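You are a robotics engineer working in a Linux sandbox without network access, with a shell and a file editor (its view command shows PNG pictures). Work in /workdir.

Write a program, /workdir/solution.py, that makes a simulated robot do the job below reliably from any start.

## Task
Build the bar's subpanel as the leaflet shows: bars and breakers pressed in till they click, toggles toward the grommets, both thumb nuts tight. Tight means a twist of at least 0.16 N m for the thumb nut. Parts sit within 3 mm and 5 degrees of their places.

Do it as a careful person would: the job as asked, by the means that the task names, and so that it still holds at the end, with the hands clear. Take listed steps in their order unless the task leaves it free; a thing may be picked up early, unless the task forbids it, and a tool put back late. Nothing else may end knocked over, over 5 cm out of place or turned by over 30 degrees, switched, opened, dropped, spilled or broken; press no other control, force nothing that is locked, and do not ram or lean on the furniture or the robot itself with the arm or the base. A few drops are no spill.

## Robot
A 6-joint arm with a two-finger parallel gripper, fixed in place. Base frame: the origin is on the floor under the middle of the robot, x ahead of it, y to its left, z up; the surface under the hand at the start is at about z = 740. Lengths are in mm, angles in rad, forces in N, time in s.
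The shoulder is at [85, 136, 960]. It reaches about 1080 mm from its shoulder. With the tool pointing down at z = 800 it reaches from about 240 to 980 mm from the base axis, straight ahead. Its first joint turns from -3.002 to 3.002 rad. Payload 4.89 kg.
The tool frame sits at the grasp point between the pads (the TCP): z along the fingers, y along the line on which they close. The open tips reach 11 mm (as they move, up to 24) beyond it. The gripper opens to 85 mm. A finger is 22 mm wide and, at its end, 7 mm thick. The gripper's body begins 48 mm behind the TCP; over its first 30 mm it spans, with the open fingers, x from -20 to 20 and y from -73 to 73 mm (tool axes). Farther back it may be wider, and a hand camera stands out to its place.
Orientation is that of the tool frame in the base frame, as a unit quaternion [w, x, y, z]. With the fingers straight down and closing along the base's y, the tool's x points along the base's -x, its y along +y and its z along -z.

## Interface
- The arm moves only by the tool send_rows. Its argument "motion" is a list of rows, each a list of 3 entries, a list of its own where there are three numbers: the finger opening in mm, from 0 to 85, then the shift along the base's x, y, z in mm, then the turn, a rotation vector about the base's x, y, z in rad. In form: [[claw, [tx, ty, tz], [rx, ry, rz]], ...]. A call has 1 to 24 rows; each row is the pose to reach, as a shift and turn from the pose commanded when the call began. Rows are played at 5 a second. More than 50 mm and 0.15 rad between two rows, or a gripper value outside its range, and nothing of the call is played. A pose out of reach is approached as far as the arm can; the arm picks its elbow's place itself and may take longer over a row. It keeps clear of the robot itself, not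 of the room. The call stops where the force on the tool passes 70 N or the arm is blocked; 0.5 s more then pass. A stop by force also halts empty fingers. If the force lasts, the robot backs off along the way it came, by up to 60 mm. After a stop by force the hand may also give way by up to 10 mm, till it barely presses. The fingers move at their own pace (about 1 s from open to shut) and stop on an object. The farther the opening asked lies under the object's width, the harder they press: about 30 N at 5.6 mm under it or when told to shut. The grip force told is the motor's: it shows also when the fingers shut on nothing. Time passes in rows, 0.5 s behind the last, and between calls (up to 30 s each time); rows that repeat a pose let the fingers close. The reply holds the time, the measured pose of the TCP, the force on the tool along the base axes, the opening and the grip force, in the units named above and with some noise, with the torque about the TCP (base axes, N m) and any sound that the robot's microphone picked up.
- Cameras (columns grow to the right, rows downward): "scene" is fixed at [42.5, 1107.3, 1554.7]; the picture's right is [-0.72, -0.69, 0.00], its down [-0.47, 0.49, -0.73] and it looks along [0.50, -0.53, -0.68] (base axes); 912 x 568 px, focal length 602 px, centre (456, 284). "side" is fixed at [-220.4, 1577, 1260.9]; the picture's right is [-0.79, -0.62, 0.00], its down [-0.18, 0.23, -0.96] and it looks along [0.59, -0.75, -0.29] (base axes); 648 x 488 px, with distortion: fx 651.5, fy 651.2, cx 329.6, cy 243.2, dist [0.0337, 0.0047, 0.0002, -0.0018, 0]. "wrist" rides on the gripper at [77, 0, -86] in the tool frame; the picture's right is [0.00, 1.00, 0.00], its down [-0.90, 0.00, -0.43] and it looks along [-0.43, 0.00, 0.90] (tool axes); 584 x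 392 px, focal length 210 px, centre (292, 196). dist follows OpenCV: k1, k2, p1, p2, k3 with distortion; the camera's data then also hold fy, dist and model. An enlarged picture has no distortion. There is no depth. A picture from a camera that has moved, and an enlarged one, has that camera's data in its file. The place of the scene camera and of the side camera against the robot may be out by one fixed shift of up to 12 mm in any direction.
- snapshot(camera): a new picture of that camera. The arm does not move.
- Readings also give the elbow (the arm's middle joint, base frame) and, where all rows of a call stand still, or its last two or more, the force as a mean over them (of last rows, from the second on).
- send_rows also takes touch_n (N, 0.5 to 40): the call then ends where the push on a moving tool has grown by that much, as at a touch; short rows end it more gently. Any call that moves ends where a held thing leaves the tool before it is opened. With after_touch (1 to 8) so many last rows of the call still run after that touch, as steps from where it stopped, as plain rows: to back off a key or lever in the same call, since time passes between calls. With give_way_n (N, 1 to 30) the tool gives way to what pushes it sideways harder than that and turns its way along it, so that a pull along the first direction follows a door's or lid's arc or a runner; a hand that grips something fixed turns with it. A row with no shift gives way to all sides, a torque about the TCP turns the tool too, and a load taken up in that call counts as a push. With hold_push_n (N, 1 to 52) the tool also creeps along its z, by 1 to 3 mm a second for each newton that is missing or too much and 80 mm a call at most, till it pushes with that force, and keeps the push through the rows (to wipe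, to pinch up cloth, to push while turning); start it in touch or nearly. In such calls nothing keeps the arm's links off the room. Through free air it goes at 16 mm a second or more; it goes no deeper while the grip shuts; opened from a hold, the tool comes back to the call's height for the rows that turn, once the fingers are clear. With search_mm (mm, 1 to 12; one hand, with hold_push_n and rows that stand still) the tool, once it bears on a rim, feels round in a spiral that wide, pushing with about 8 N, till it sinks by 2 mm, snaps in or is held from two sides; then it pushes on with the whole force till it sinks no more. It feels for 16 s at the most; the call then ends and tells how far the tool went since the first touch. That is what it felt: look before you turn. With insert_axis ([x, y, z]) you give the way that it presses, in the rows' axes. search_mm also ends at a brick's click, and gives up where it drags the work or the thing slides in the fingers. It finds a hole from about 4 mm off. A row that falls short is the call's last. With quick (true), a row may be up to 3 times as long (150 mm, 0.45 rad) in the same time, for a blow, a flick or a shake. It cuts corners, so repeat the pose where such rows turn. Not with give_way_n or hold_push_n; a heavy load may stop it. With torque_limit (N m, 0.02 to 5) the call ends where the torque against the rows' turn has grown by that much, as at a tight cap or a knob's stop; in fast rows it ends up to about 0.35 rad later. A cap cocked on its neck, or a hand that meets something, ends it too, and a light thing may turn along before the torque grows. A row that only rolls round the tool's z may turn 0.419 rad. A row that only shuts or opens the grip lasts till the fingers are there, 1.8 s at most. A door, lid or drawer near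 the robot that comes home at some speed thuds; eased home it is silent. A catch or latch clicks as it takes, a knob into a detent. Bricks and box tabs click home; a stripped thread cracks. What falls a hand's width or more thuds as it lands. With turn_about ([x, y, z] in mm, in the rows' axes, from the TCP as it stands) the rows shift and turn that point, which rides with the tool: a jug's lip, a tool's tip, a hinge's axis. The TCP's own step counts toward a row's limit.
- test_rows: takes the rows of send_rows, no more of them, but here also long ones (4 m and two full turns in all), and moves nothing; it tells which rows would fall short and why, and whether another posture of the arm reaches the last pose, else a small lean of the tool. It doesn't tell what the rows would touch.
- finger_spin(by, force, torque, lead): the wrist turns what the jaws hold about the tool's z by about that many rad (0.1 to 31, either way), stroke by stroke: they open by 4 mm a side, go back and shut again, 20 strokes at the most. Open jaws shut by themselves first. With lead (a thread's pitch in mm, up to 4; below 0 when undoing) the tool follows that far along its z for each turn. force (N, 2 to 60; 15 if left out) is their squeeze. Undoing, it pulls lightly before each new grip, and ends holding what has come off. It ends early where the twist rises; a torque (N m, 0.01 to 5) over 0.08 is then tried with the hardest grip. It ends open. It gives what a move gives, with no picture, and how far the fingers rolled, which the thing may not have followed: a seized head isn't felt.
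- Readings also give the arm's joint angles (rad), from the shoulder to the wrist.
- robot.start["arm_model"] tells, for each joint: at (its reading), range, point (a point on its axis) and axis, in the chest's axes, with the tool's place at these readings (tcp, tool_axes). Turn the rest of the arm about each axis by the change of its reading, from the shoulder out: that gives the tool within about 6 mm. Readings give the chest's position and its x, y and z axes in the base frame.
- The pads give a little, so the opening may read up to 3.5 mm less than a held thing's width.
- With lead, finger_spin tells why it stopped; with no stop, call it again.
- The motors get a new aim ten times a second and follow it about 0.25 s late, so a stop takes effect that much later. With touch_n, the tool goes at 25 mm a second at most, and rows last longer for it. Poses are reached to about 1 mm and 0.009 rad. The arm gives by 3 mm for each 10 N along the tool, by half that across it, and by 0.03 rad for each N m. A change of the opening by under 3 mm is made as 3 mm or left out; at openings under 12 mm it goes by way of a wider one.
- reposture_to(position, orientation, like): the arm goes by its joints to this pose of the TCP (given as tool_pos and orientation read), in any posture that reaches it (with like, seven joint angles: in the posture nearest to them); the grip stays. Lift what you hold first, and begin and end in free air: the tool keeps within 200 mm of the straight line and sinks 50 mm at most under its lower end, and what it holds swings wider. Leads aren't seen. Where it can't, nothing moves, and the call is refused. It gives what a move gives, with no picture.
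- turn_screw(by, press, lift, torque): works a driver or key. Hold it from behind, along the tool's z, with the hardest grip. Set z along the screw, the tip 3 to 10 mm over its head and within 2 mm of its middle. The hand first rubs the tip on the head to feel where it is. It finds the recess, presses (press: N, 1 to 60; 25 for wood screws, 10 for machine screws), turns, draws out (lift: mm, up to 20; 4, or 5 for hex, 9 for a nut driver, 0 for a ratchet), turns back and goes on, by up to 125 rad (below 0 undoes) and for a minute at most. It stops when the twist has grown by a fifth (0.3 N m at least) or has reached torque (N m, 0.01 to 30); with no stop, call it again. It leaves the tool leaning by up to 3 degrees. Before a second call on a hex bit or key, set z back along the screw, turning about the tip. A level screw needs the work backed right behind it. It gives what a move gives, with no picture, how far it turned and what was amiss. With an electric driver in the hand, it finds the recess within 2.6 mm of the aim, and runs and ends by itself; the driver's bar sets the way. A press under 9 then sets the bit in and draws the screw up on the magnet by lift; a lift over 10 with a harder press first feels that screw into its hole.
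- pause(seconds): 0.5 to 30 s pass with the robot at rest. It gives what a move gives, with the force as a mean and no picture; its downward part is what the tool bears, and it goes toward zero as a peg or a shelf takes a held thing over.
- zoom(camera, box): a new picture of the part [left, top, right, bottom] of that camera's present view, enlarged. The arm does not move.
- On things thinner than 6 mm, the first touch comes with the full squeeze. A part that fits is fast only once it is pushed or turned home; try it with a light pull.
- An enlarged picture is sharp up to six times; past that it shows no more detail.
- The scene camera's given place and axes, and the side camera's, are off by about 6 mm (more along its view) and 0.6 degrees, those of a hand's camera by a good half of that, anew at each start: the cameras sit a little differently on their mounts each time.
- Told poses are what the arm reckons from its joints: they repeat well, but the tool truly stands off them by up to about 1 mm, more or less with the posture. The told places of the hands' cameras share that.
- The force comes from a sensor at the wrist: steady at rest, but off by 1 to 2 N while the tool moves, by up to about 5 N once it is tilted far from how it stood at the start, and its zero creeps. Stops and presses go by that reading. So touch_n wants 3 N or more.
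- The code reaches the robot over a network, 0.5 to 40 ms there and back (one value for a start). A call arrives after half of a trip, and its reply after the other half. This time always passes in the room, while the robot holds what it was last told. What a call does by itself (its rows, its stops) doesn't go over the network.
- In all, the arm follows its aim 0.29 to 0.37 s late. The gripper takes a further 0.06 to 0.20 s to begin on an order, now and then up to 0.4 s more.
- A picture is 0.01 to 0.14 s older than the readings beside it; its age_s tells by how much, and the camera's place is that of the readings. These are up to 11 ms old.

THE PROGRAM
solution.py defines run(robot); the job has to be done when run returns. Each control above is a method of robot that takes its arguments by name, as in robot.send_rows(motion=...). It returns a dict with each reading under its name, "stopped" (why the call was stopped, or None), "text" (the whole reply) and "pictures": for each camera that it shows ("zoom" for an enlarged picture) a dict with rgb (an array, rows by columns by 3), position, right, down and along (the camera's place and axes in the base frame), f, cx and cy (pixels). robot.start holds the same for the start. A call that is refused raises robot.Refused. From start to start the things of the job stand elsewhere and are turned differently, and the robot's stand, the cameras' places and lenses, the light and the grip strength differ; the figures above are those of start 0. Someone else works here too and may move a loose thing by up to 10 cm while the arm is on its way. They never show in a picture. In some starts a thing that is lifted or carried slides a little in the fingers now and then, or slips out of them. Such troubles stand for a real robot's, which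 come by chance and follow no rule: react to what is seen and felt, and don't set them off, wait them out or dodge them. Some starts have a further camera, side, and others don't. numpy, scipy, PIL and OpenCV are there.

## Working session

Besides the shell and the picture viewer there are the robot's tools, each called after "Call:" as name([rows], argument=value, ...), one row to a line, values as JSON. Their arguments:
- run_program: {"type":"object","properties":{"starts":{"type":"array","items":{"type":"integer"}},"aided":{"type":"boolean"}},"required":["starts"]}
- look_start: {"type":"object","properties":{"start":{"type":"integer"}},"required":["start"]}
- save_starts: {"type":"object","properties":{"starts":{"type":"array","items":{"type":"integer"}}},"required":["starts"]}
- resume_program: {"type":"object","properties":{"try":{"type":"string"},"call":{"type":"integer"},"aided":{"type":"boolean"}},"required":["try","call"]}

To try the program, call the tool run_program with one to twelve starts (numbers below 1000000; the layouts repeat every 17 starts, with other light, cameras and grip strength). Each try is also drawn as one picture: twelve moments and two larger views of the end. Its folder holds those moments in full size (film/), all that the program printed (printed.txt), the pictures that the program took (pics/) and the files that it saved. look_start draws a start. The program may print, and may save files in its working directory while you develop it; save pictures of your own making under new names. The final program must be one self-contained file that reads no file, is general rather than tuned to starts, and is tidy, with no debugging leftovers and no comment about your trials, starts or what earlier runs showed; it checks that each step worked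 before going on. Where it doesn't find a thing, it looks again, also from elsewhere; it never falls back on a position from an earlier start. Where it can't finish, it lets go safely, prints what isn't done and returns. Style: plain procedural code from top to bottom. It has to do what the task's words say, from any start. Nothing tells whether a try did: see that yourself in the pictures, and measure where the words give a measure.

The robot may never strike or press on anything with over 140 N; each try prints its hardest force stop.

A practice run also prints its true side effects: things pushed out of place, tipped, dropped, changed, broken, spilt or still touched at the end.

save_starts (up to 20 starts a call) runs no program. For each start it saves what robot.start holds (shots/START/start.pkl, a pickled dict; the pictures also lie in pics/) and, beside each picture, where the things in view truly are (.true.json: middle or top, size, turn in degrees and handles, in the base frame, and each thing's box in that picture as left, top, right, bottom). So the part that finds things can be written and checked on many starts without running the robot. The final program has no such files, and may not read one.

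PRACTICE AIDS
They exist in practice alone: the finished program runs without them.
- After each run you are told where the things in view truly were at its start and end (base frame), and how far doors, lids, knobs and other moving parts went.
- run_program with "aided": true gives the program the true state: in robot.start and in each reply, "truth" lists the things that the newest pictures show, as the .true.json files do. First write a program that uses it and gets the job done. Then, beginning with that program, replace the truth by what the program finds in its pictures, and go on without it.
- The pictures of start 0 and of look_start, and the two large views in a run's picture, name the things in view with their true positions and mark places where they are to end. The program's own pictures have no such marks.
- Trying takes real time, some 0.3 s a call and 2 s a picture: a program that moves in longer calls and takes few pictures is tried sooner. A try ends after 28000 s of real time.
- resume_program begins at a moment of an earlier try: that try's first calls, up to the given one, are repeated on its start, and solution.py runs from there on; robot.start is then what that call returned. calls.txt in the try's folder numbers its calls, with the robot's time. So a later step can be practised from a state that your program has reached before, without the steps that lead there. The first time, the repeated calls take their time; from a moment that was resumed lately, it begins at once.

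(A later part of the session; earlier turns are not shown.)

```bash
cd /workdir && wc -l src/*.py w/*.py && cat build.sh
```

```text
    20 src/0_head.py
    46 src/a_geom.py
   133 src/b_shapes.py
   120 src/c_edges.py
   102 src/d_boxes.py
   239 src/e_search.py
   152 src/f_arm.py
   118 src/g_travel.py
    77 src/h_survey.py
   137 src/i_parts.py
    95 src/j_overview.py
   194 src/k_plan.py
   105 src/l_hands.py
    31 src/m_fit.py
     9 w/collect.py
    32 w/dbg.py
    53 w/dev.py
    46 w/exp.py
    72 w/geo.py
    46 w/geo2.py
    22 w/geo3.py
    23 w/geo4.py
    30 w/geo5.py
    14 w/geo6.py
    39 w/head.py
    12 w/t1.py
     5 w/t2.py
    16 w/t3.py
    39 w/t4.py
    12 w/t5.py
    10 w/t6.py
     5 w/t7.py
    22 w/t8.py
     9 w/t9.py
    24 w/tri.py
     9 w/util.py
  2118 total
#!/bin/bash
# joins the pieces; optional extra files (development only) are appended. FINAL=1 strips the lines marked #D
cd /workdir
python3 - "$@" <<'PY'
import glob,sys,os
parts=[open(f).read().strip('\n') for f in sorted(glob.glob('src/*.py'))+sys.argv[1:]]
text='\n\n\n'.join(parts)+'\n'
if os.environ.get('FINAL'): text=''.join(l for l in text.splitlines(True) if not l.rstrip().endswith('#D'))
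open('solution.py','w').write(text)
PY
```

```bash
cd /workdir && cat src/0_head.py src/a_geom.py src/b_shapes.py
```

```text
"""Builds the bar's subpanel: bars, breakers, grommets, cover and thumb nuts, in the leaflet's order.

Every thing is a small model of blocks and rods that is fitted to the hand camera's pictures.
Parts that lie on their side are first stood up on a free spot of the bench. Each part is then
taken from above, measured in the hand, put in its place and checked there.
Lengths are in mm, forces in N; a pose is a 4 x 4 matrix in the robot's base frame.
"""
from types import SimpleNamespace

import cv2
import numpy as np
from scipy import ndimage
from scipy.spatial.transform import Rotation

S = SimpleNamespace()
UP = np.array([0.0, 0.0, 1.0])


class Trouble(Exception):
    """A step did not work out as planned."""
# ---------------------------------------------------------------- frames


def rot(axis, degrees):
    return Rotation.from_euler(axis, degrees, degrees=True).as_matrix()


def frame(R=None, p=(0, 0, 0)):
    T = np.eye(4)
    if R is not None:
        T[:3, :3] = R
    T[:3, 3] = p
    return T


def inv(T):
    return frame(T[:3, :3].T, -T[:3, :3].T @ T[:3, 3])


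def apply(T, points):
    return np.asarray(points, float) @ T[:3, :3].T + T[:3, 3]


def shifted(T, by):
    return frame(T[:3, :3], T[:3, 3] + by)


def nudged(T, step):
    """T moved in its own axes by a shift and a rotation vector."""
    return T @ frame(Rotation.from_rotvec(step[3:]).as_matrix(), step[:3])


def turn_of(R):
    return Rotation.from_matrix(R[:3, :3]).as_rotvec()


def angle_between(A, B):
    return np.degrees(np.linalg.norm(turn_of(A[:3, :3].T @ B[:3, :3])))


def unit(v):
    return v / (np.linalg.norm(v, axis=-1, keepdims=True) + 1e-12)


def heading(v):
    return np.degrees(np.arctan2(v[1], v[0]))
# ---------------------------------------------------------------- the things of the job

NOTHING, BLACK, GREY, RED, BLUE, YELLOW, WHITE, ORANGE, BRASS, METAL, COPPER, DIM = range(12)
BRIGHTNESS = np.array([0.85, 0.2, 0.6, 0.5, 0.45, 0.75, 0.95, 0.5, 0.8, 0.9, 0.75, 0.35])


def block(x, y, z, paint):
    """A row of centre, half sizes, round axis (-1 for none) and paint. A single number spans -n to n."""
    spans = np.array([(-s, s) if np.isscalar(s) else s for s in (x, y, z)], float)
    return [*spans.mean(1), *np.abs(spans[:, 1] - spans[:, 0]) / 2, -1, paint]


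def rod(centre, radius, half_length, axis, paint):
    return [*centre, *np.where(np.arange(3) == axis, half_length, radius), axis, paint]


def enclosure_solids():
    """x runs to the right and y to the back, seen from the wall with the grommet notches."""
    solids = [block(115, (77.1, 80), (0, 55), GREY), block(113, 78, (0, 3), DIM),
              block(37.7, (-80, -77.1), (0, 55), GREY), block(115, (-80, -77.1), (0, 29), GREY),
              block(91.5, 38, (0, 10.7), BLACK), block(88.2, (9.8, 30.2), (0, 11.6), COPPER)]
    for s in (-1, 1):
        solids += [block((s * 112.1, s * 115), 80, (0, 55), GREY),
                   block((s * 62.4, s * 115), (-80, -77.1), (0, 55), GREY),
                   block((s * 95.2, s * 113), 8.9, (0, 54.8), GREY),
                   block((s * 115, s * 137), 10, (0, 3), GREY),
                   block((s * 20.2, s * 79.9), (52.6, 67.6), (0, 33.1), BLACK),
                   block(91.5, (s * 38, s * 40.5), (0, 18), BLACK),
                   rod((s * 102, 0, 60), 3, 9.6, 2, METAL)]
        solids += [rod((s * 50 + k * 19, 60.1, 32), 2, 10.4, 2, BLACK) for k in (-1, 1)]
    return solids + [block((k * 25.4 - 1, k * 25.4 + 1), (13.1, 26.9), (0, 22.9), ORANGE) for k in range(-3, 4)]


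def breaker_solids(half, toggle, cap):
    """The toggle is toward -y, the slot for the stab under +y."""
    return [block(half, 35.85, (0, 42.3), BLACK), block(half - 0.1, 21.7, (41, 58.2), cap),
            block(toggle, (-16.7, -9.3), (57, 68.2), BLACK),
            rod((0, -28, 7.6), 2.2, half + 0.1, 0, METAL), rod((0, 28, 33.7), 2.2, half + 0.1, 0, METAL)]


def bar_solids():
    return ([block(26.8, 6.6, (0, 14.2), METAL)]
            + [rod((k * 9, 0, 6.5), 2.1, 6.65, 1, BLACK) for k in (-1, 0, 1)]
            + [rod((k * 9, 0, 13), 3.4, 3.6, 2, METAL) for k in (-1, 0, 1)]
            + [rod((k * 19, 0, 7.1), 2.5, 7.15, 2, BLACK) for k in (-1, 1)])


def grommet_solids():
    return [block(15.6, (2.3, 7.9), (0, 29), ORANGE), block(15.6, (-7.9, -2.3), (0, 29), ORANGE),
            block(11.2, 2.4, (3.4, 29), ORANGE), rod((0, 0, 15.3), 8, 7.95, 1, BLACK)]


def nut_solids():
    return [rod((0, 0, 11), 8.9, 11, 2, BRASS), rod((0, 0, 27.5), 12, 5.5, 2, BRASS),
            rod((0, 0, 16.5), 3.2, 16.55, 2, BLACK)]


def cover_solids():
    solids = []
    for s in (-1, 1):
        solids += [block(21.2, (s * 50.6, s * 57.4), (2, 20.5), BLACK), block(114.8, (s * 23.2, s * 79.9), (0, 3), GREY),
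                   block((s * 89.7, s * 114.8), 23.2, (0, 3), GREY), rod((s * 102, 0, 1.5), 3.8, 1.55, 2, BLACK)]
    return solids


def resting(solids, R):
    """The pose in which the solids, turned by R, rest on the level z = 0 with their middle over the origin."""
    solids = np.array(solids, float)
    down = np.abs(R[2]) * solids[:, 3:6]
    drop = down.sum(1)
    for m in np.flatnonzero(solids[:, 6] >= 0):
        along = down[m, int(solids[m, 6])]
        drop[m] = along + np.sqrt(max(0, (down[m] ** 2).sum() - along ** 2))
    middle = R @ ((solids[:, :3] - solids[:, 3:6]).min(0) + (solids[:, :3] + solids[:, 3:6]).max(0)) / 2
    return frame(R, [-middle[0], -middle[1], -(solids[:, :3] @ R[2] - drop).min()])


def grip(axis, x, y, z, floor=None, fits=False, liking=0):
    """Two opposite faces of a block, across the axis. The pads stay above floor; fits marks a grip for the assembly."""
    shape = np.array(block(x, y, z, NOTHING))
    return dict(axis=axis, centre=shape[:3], half=shape[3:6], width=2 * shape[3 + axis], floor=floor, fits=fits, liking=liking)


def kind_of(solids, mark, usual, unusual=(), grips=(), alike=1, entry=0, hover=0):
    """A kind of thing: its solids, the ways in which it can rest, its grips and the number of turns that look alike.

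    The mark gives it away: a paint (NOTHING for dark dots), the paint around it, its height and its width.
    At entry above its place the thing is still free; at hover it is above all its neighbours.
    """
    solids = np.array(solids, float)
    low, high = (solids[:, :3] - solids[:, 3:6]).min(0), (solids[:, :3] + solids[:, 3:6]).max(0)
    return dict(solids=solids, mark=mark, middle=(low + high) / 2, radius=np.linalg.norm(high - low) / 2,
                usual=[resting(solids, R) for R in usual], unusual=[resting(solids, R) for R in unusual],
                grips=grips, alike=alike, entry=entry, hover=hover, looks={}, grasps={})


def breaker_kind(half, toggle, cap):
    return kind_of(breaker_solids(half, toggle, cap), (BLACK, WHITE, 45, 35) if cap == WHITE else (cap, BLACK, 25, 18),
                   [rot("y", 90), rot("y", -90), np.eye(3)], [rot("x", 90), rot("x", -90)],
                   [grip(1, half, 21.7, (42.3, 58.2), 43.3, True), grip(1, half, 35.85, (0, 42.3), liking=0.2),
                    grip(2, half, (-2, 20), (0, 58.2)), grip(0, half, 30, (10, 55))], entry=16, hover=78)


KINDS = {
    "enclosure": kind_of(enclosure_solids(), None, [np.eye(3)]),
    "red breaker": breaker_kind(12, 5.5, RED),
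    "blue breaker": breaker_kind(12, 5.5, BLUE),
    "yellow breaker": breaker_kind(12, 5.5, YELLOW),
    "grommet": kind_of(grommet_solids(), (ORANGE, ORANGE, 20, 14), [np.eye(3), rot("x", 90)], [rot("y", 90), rot("x", 180)],
                       [grip(1, 12, 7.9, (9, 29), 9, True), grip(0, 15.6, 7.9, (0, 29)), grip(2, 12, 7.9, (0, 29)),
                        grip(1, 15.6, 7.9, (0, 29))], alike=2, entry=34, hover=45),
    "cover": kind_of(cover_solids(), (YELLOW, GREY, 15, 14), [np.eye(3)], [],
                     [grip(axis, 21.2, (s * 50.6, s * 57.4), (3, 20.5), 4.5, True, axis) for axis in (1, 0) for s in (-1, 1)],
                     alike=2, entry=30, hover=40),
    "main breaker": breaker_kind(24.8, 19, WHITE),
    "thumb nut": kind_of(nut_solids(), (BRASS, BRASS, 15, 16), [rot("x", 82.2), np.eye(3)], [rot("x", 180)],
                         [grip(0, 12, 1, (22, 33), 23.5, True), grip(0, 12, 1, (22, 33))], alike=12, entry=17, hover=35),
    "bar": kind_of(bar_solids(), (NOTHING, METAL, 13, 24), [rot("x", 90), np.eye(3)], [rot("x", 180), rot("y", 90)],
                   [grip(0, 26.8, 6.6, (0, 14.2), 2, True), grip(0, 26.8, 6.6, (0, 14.2)), grip(1, 12, 6.6, (0, 14.2)),
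                    grip(2, 12, 6.6, (0, 16.6))], alike=2, entry=14, hover=42),
}
KINDS["cover"]["usual"].insert(0, shifted(KINDS["cover"]["usual"][0], 12 * UP))  # on its wooden rest

# The leaflet's steps: each part with its place in the enclosure. The silver bar goes left, the brass one right.
STEPS = [
    ("bar", (-50, 60.1, 33.1)), ("bar", (50, 60.1, 33.1)),
    ("main breaker", (-63.5, 0, 11.6)),
    ("red breaker", (-25.4, 0, 11.6)), ("blue breaker", (0, 0, 11.6)), ("yellow breaker", (25.4, 0, 11.6)),
    ("blue breaker", (50.8, 0, 11.6)), ("red breaker", (76.2, 0, 11.6)),
    ("grommet", (-50, -78.55, 25.6)), ("grommet", (50, -78.55, 25.6)),
    ("cover", (0, 0, 55)),
    ("thumb nut", (-102, 0, 58)), ("thumb nut", (102, 0, 58)),
]
```

```bash
cd /workdir && cat src/f_arm.py src/g_travel.py
```

```text
# ---------------------------------------------------------------- the arm


def measure_arm(start):
    """Takes the lengths of the links and the joints' ranges from the robot's own model."""
    model = start["arm_model"]
    used = [0, 1, 3, 4, 5, 6]
    points = np.array(model["point"])[used] + start["chest position"]
    axes = unit(np.array(model["axis"])[used])

    def apart(a, b, axis):
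        return np.linalg.norm(np.cross(b - a, axis))

    S.base = np.array([*points[0, :2], points[1, 2]])
    S.upper_arm, S.forearm = apart(points[1], points[2], axes[1]), apart(points[2], points[3], axes[1])
    S.wrist_side = (points[4] - points[0]) @ axes[1]
    S.wrist_offset = apart(points[4], points[5], axes[5])
    S.hand_length = (np.add(model["tcp"], start["chest position"]) - points[4]) @ axes[5]
    S.limits = np.array(model["range"])[used] + [0.1, -0.1]
    S.limits[2, 0] = 0.12
    S.limits[4] = [0.45, np.pi - 0.45]


def wrist_axes(position, z):
    """For a TCP and a tool's z: the wrist's middle, the shoulder's axis and the middle wrist joint's axis."""
    wrist = position - S.hand_length * z
    out = wrist - S.base
    swing = np.arctan2(out[..., 1], out[..., 0]) - np.arcsin(np.minimum(1, S.wrist_side / np.hypot(out[..., 0], out[..., 1])))
    shoulder = np.stack([-np.sin(swing), np.cos(swing), 0 * swing], -1)
    return wrist, shoulder, unit(np.cross(z, shoulder))


def solve_arm(poses):
    """The joint angles at these poses, by how far each is out of reach (mm), and points along the arm."""
    z = poses[..., :3, 2]
    wrist, shoulder, link = wrist_axes(poses[..., :3, 3], z)
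    ahead = np.cross(shoulder, UP)
    knuckle = wrist - S.wrist_offset * link
    out, rise = ((knuckle - S.base) * ahead).sum(-1), knuckle[..., 2] - S.base[2]
    a, b = S.upper_arm, S.forearm
    bend = np.arccos(np.clip((out ** 2 + rise ** 2 - a * a - b * b) / (2 * a * b), -1, 1))
    lift = np.arctan2(out, rise) - np.arctan2(b * np.sin(bend), a + b * np.cos(bend))
    pitch = np.arctan2(-link[..., 2], (link * ahead).sum(-1))
    roll = np.arctan2((poses[..., :3, 1] * link).sum(-1), -(poses[..., :3, 0] * link).sum(-1))
    joints = np.stack([np.arctan2(ahead[..., 1], ahead[..., 0]), lift, bend, lift + bend - pitch,
                       np.arccos(np.clip((z * shoulder).sum(-1), -1, 1)), roll], -1)
    longest = np.sqrt(a * a + b * b + 2 * a * b * np.cos(S.limits[2, 0] + 0.01))
    beyond = out - np.sqrt(np.maximum(longest ** 2 - rise ** 2, 0))
    elbow = S.base + a * (np.sin(lift)[..., None] * ahead + np.cos(lift)[..., None] * UP)
    side = S.wrist_side * shoulder
    chain = [(poses[..., :3, 3] - 140 * z, wrist - 25 * z, 5), (wrist, knuckle - 20 * link, 4),
             (knuckle, knuckle - 1.15 * side, 5), (knuckle - side, elbow, 11), (elbow + side, S.base + side, 8)]
    spheres = [p + (q - p) * t for p, q, count in chain for t in np.linspace(0, 1, count)]
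    return joints, beyond, np.stack(spheres, -2)


def reachable(poses, spare=0.0):
    joints, beyond, _ = solve_arm(poses)
    return ((joints >= S.limits[:, 0]) & (joints <= S.limits[:, 1])).all(-1) & (beyond <= -spare + 0.5)


def tool_poses(positions, z, rolls):
    """Tool poses from TCPs, directions of the fingers and angles of the last joint."""
    link = wrist_axes(positions, z)[2]
    x = -link * np.cos(rolls)[..., None] - np.cross(z, link) * np.sin(rolls)[..., None]
    poses = np.tile(np.eye(4), rolls.shape + (1, 1))
    poses[..., :3, :] = np.stack([x, np.cross(z, x), z, positions], -1)
    return poses


def pulled_in(poses):
    """The poses, each drawn toward the shoulder as far as the arm needs to reach it."""
    poses = np.array(poses)
    joints, beyond, _ = solve_arm(poses)
    poses[..., 0, 3] -= np.maximum(beyond, 0) * np.cos(joints[..., 0])
    poses[..., 1, 3] -= np.maximum(beyond, 0) * np.sin(joints[..., 0])
    return poses


def line(A, B, count):
    """count poses from A (left out) straight to B."""
    t = np.arange(1, count + 1)[:, None] / count
    poses = np.tile(np.eye(4), (count, 1, 1))
    poses[:, :3, :3] = Rotation.from_rotvec(t * turn_of(B[:3, :3] @ A[:3, :3].T)).as_matrix() @ A[:3, :3]
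    poses[:, :3, 3] = A[:3, 3] + t * (B[:3, 3] - A[:3, 3])
    return poses


def rows_needed(A, B, step):
    return int(max(1, np.ceil(np.linalg.norm(B[:3, 3] - A[:3, 3]) / step), np.ceil(angle_between(A, B) / 7)))


def swing(A, B, step):
    """Poses from A (left out) to B round the robot's base, with the last joint kept in its range."""
    ends = np.array([A, B])
    out = ends[:, :3, 3] - S.base
    polar = np.column_stack([np.hypot(out[:, 0], out[:, 1]), np.arctan2(out[:, 1], out[:, 0]), ends[:, 2, 3],
                             solve_arm(ends)[0][:, 5], ends[:, :3, 2]])
    t = np.linspace(0, 1, 121)
    mixed = polar[0] + t[:, None] * (polar[1] - polar[0])
    positions = np.column_stack([S.base[0] + mixed[:, 0] * np.cos(mixed[:, 1]), S.base[1] + mixed[:, 0] * np.sin(mixed[:, 1]), mixed[:, 2]])
    poses = tool_poses(positions, unit(mixed[:, 4:]), mixed[:, 3])
    turns = Rotation.from_matrix(poses[1:, :3, :3] @ poses[:-1, :3, :3].transpose(0, 2, 1)).magnitude()
    effort = np.maximum(np.linalg.norm(np.diff(positions, axis=0), axis=1) / step, turns / 0.115) + 1e-6
    effort = np.concatenate([[0], np.cumsum(effort)])
    chosen = np.searchsorted(effort, np.linspace(0, effort[-1], int(np.ceil(effort[-1])) + 1)[1:])
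    return poses[np.minimum(chosen, 120)]


def note(reply):
    """Takes in the readings of a reply."""
    w, x, y, z = reply["orientation"]
    S.tool = frame(Rotation.from_quat([x, y, z, w]).as_matrix(), reply["tool_pos"])
    S.reply = reply
    S.force = np.array(reply.get("mean force", reply["ft_force"]), float)
    return reply


def send(poses, gap=None, **options):
    """One call of rows through these poses; the rows count from where the tool now stands."""
    S.gap = S.gap if gap is None else float(np.clip(gap, 0, 85))
    rows = [[S.gap, (T[:3, 3] - S.tool[:3, 3]).tolist(), turn_of(T[:3, :3] @ S.tool[:3, :3].T).tolist()] for T in poses]
    return note(S.robot.send_rows(motion=rows, **options))


def follow(poses, gap=None):
    """Goes through the poses in free air and comes to rest at the last."""
    poses = list(poses) + [poses[-1]]
    while poses:
        rows = []
        while poses and len(rows) < 22:
            last = rows[-1] if rows else S.tool
            rows.append(line(last, poses[0], rows_needed(last, poses[0], 48))[0])
            if np.allclose(rows[-1], poses[0], atol=1e-6):
                poses.pop(0)
        reply = send(rows, gap)
        if reply["stopped"]:
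            raise Trouble("a move was stopped: " + str(reply["stopped"]))
        if np.linalg.norm(S.tool[:3, 3] - rows[-1][:3, 3]) > 25 or angle_between(S.tool, rows[-1]) > 8:
            raise Trouble("the arm did not get where it was sent")


def settle(T, within=0.3):
    """Takes out what is left between the tool and the pose T."""
    for _ in range(3):
        if np.linalg.norm(S.tool[:3, 3] - T[:3, 3]) < within and angle_between(S.tool, T) < within:
            return
        follow([T])


def slide(T, step=25, gap=None):
    follow(line(S.tool, T, rows_needed(S.tool, T, step)), gap)
# ---------------------------------------------------------------- getting about without touching anything

DOWN = np.diag([-1.0, 1.0, -1.0])
ARM_RADII = np.repeat([42, 44, 46, 48, 62], [5, 4, 5, 11, 8])


def others(*without):
    return [t for t in S.things if not any(t is other for other in without)]


def obstacles(*without):
    """The boxes of everything known on the bench, but for the given things."""
    return np.vstack([S.boards, S.clutter, thing_boxes(others(*without))])


def blockers_of(*without):
    """The boxes that can hide something from the camera."""
    return np.vstack([S.boards, thing_boxes(others(*without))])


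def clearance(poses, gap, world, load=NO_BOXES, limit=15):
    """At each pose, the least distance (up to limit) from the hand, its load and the arm to the world."""
    poses = np.asarray(poses)
    hand = hand_boxes(gap)
    spheres = solve_arm(poses)[2]
    least = least_gaps(poses, np.vstack([hand, load]), world, limit)
    least = np.minimum(least, lowest(placed(hand[2:], poses)).min(1) - S.bench)
    least = np.minimum(least, (spheres[..., 2] - ARM_RADII).min(1) - S.bench)
    tall = world[2 * world[:, 2] - lowest(world) > (spheres[..., 2] - ARM_RADII).min() - limit]
    if len(tall):
        least = np.minimum(least, (point_gaps(spheres, tall).min(-1) - ARM_RADII).min(1))
    return least


def raised(T, by):
    return pulled_in(shifted(T, by * UP))


def route(A, B, gap, world, load=NO_BOXES, step=45):
    """The lowest way from A to B that stays clear: up, round the base, and down. None if there is none."""
    wanted = np.minimum(10, clearance([A, B], gap, world, load) - 1.5)
    for extra in (0, 25, 55, 90, 130, 180, 240, 320):
        level = max(A[2, 3], B[2, 3]) + extra
        top_a, top_b = raised(A, level - A[2, 3]), raised(B, level - B[2, 3])
        across = pulled_in(swing(top_a, top_b, 15))
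        rise, sink = line(A, top_a, rows_needed(A, top_a, 20)), line(top_b, B, rows_needed(top_b, B, 20))
        if not reachable(across).all() or clearance(across, gap, world, load).min() < min(10, wanted.min() + extra / 4):
            continue
        if all(clearance(leg, gap, world, load).min() >= least for leg, least in zip((rise, sink), wanted)):
            return [*line(A, top_a, rows_needed(A, top_a, step)), *pulled_in(swing(top_a, top_b, step)),
                    *line(top_b, B, rows_needed(top_b, B, step))]
    return None


def load_boxes():
    return NO_BOXES if S.held is None else boxes_of(KINDS[S.held["kind"]]["solids"], S.held["in hand"])


def travel(T, gap=None):
    """Takes the hand, with what it holds, to the pose T."""
    world, load = obstacles(S.held), load_boxes()
    width = max(S.gap, gap or 0) if S.held is None else S.held["width"]
    way = route(S.tool, T, width, world, load, 45 if S.held is None else 32)
    if way is None:
        raise Trouble("no clear way for the hand")
    follow(way, gap)


# ---------------------------------------------------------------- taking pictures


def make_view(picture):
    u, _, vt = np.linalg.svd(np.stack([picture["right"], picture["down"], picture["along"]], 1))
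    told = frame(u @ vt, picture["position"])
    tone = cv2.GaussianBlur(np.sqrt(picture["rgb"].astype(np.float32) / 255 + 0.02), (0, 0), 0.8)
    return dict(told=told, pose=nudged(told, S.camera_error), f=picture["f"], rgb=picture["rgb"], tone=tone,
                centre=np.array([picture["cx"], picture["cy"]]) - 0.5, tool=S.tool,
                hand=placed(hand_boxes(S.reply["finger_gap"]), S.tool))


def look(points=None, margin=0):
    """A picture from the hand's camera, enlarged onto the points and margin mm around them."""
    height, width = S.lens["rgb"].shape[:2]
    box = [0, 0, width, height]
    if points is not None:
        now = dict(S.lens, pose=S.tool @ S.mount)
        points = np.atleast_2d(points)
        depth = np.maximum(apply(inv(now["pose"]), points)[:, 2:], 30)
        pixels, pad = project(now, points), margin * now["f"] / depth
        low, high = (pixels - pad).min(0), (pixels + pad).max(0)
        half = np.array([width, height]) / 2 * np.clip(((high - low) / [width, height]).max(), 1 / 6, 1)
        middle = np.clip((low + high) / 2, half, [width, height] - half)
        box = np.rint([*(middle - half), *(middle + half)]).astype(int).tolist()
    return make_view(S.robot.zoom(camera="wrist", box=box)["pictures"]["zoom"])


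def viewpoint(target, distance, facing, slant):
    """The tool pose whose camera looks along the heading facing, slant degrees off the plumb line, at the target."""
    R = rot("z", facing) @ rot("y", 13 - slant) @ DOWN
    sight = rot("z", facing) @ rot("y", -slant) @ -UP
    return frame(R, target - distance * sight - R @ S.mount[:3, 3])


def go_look(target, distance, facings, slants=(13, 26, 40, 52)):
    """Takes the camera to the first of these views of the target that is within reach and clear."""
    poses = np.array([viewpoint(target, distance, facing, slant) for slant in slants for facing in facings])
    poses = poses[reachable(poses, 5)]
    world = obstacles()
    for T in poses:
        way = clearance([T], S.gap, world)[0] > 12 and route(S.tool, T, S.gap, world)
        if way:
            follow(way)
            return True
    return False


def outward(point):
    return heading(point - S.base)
```

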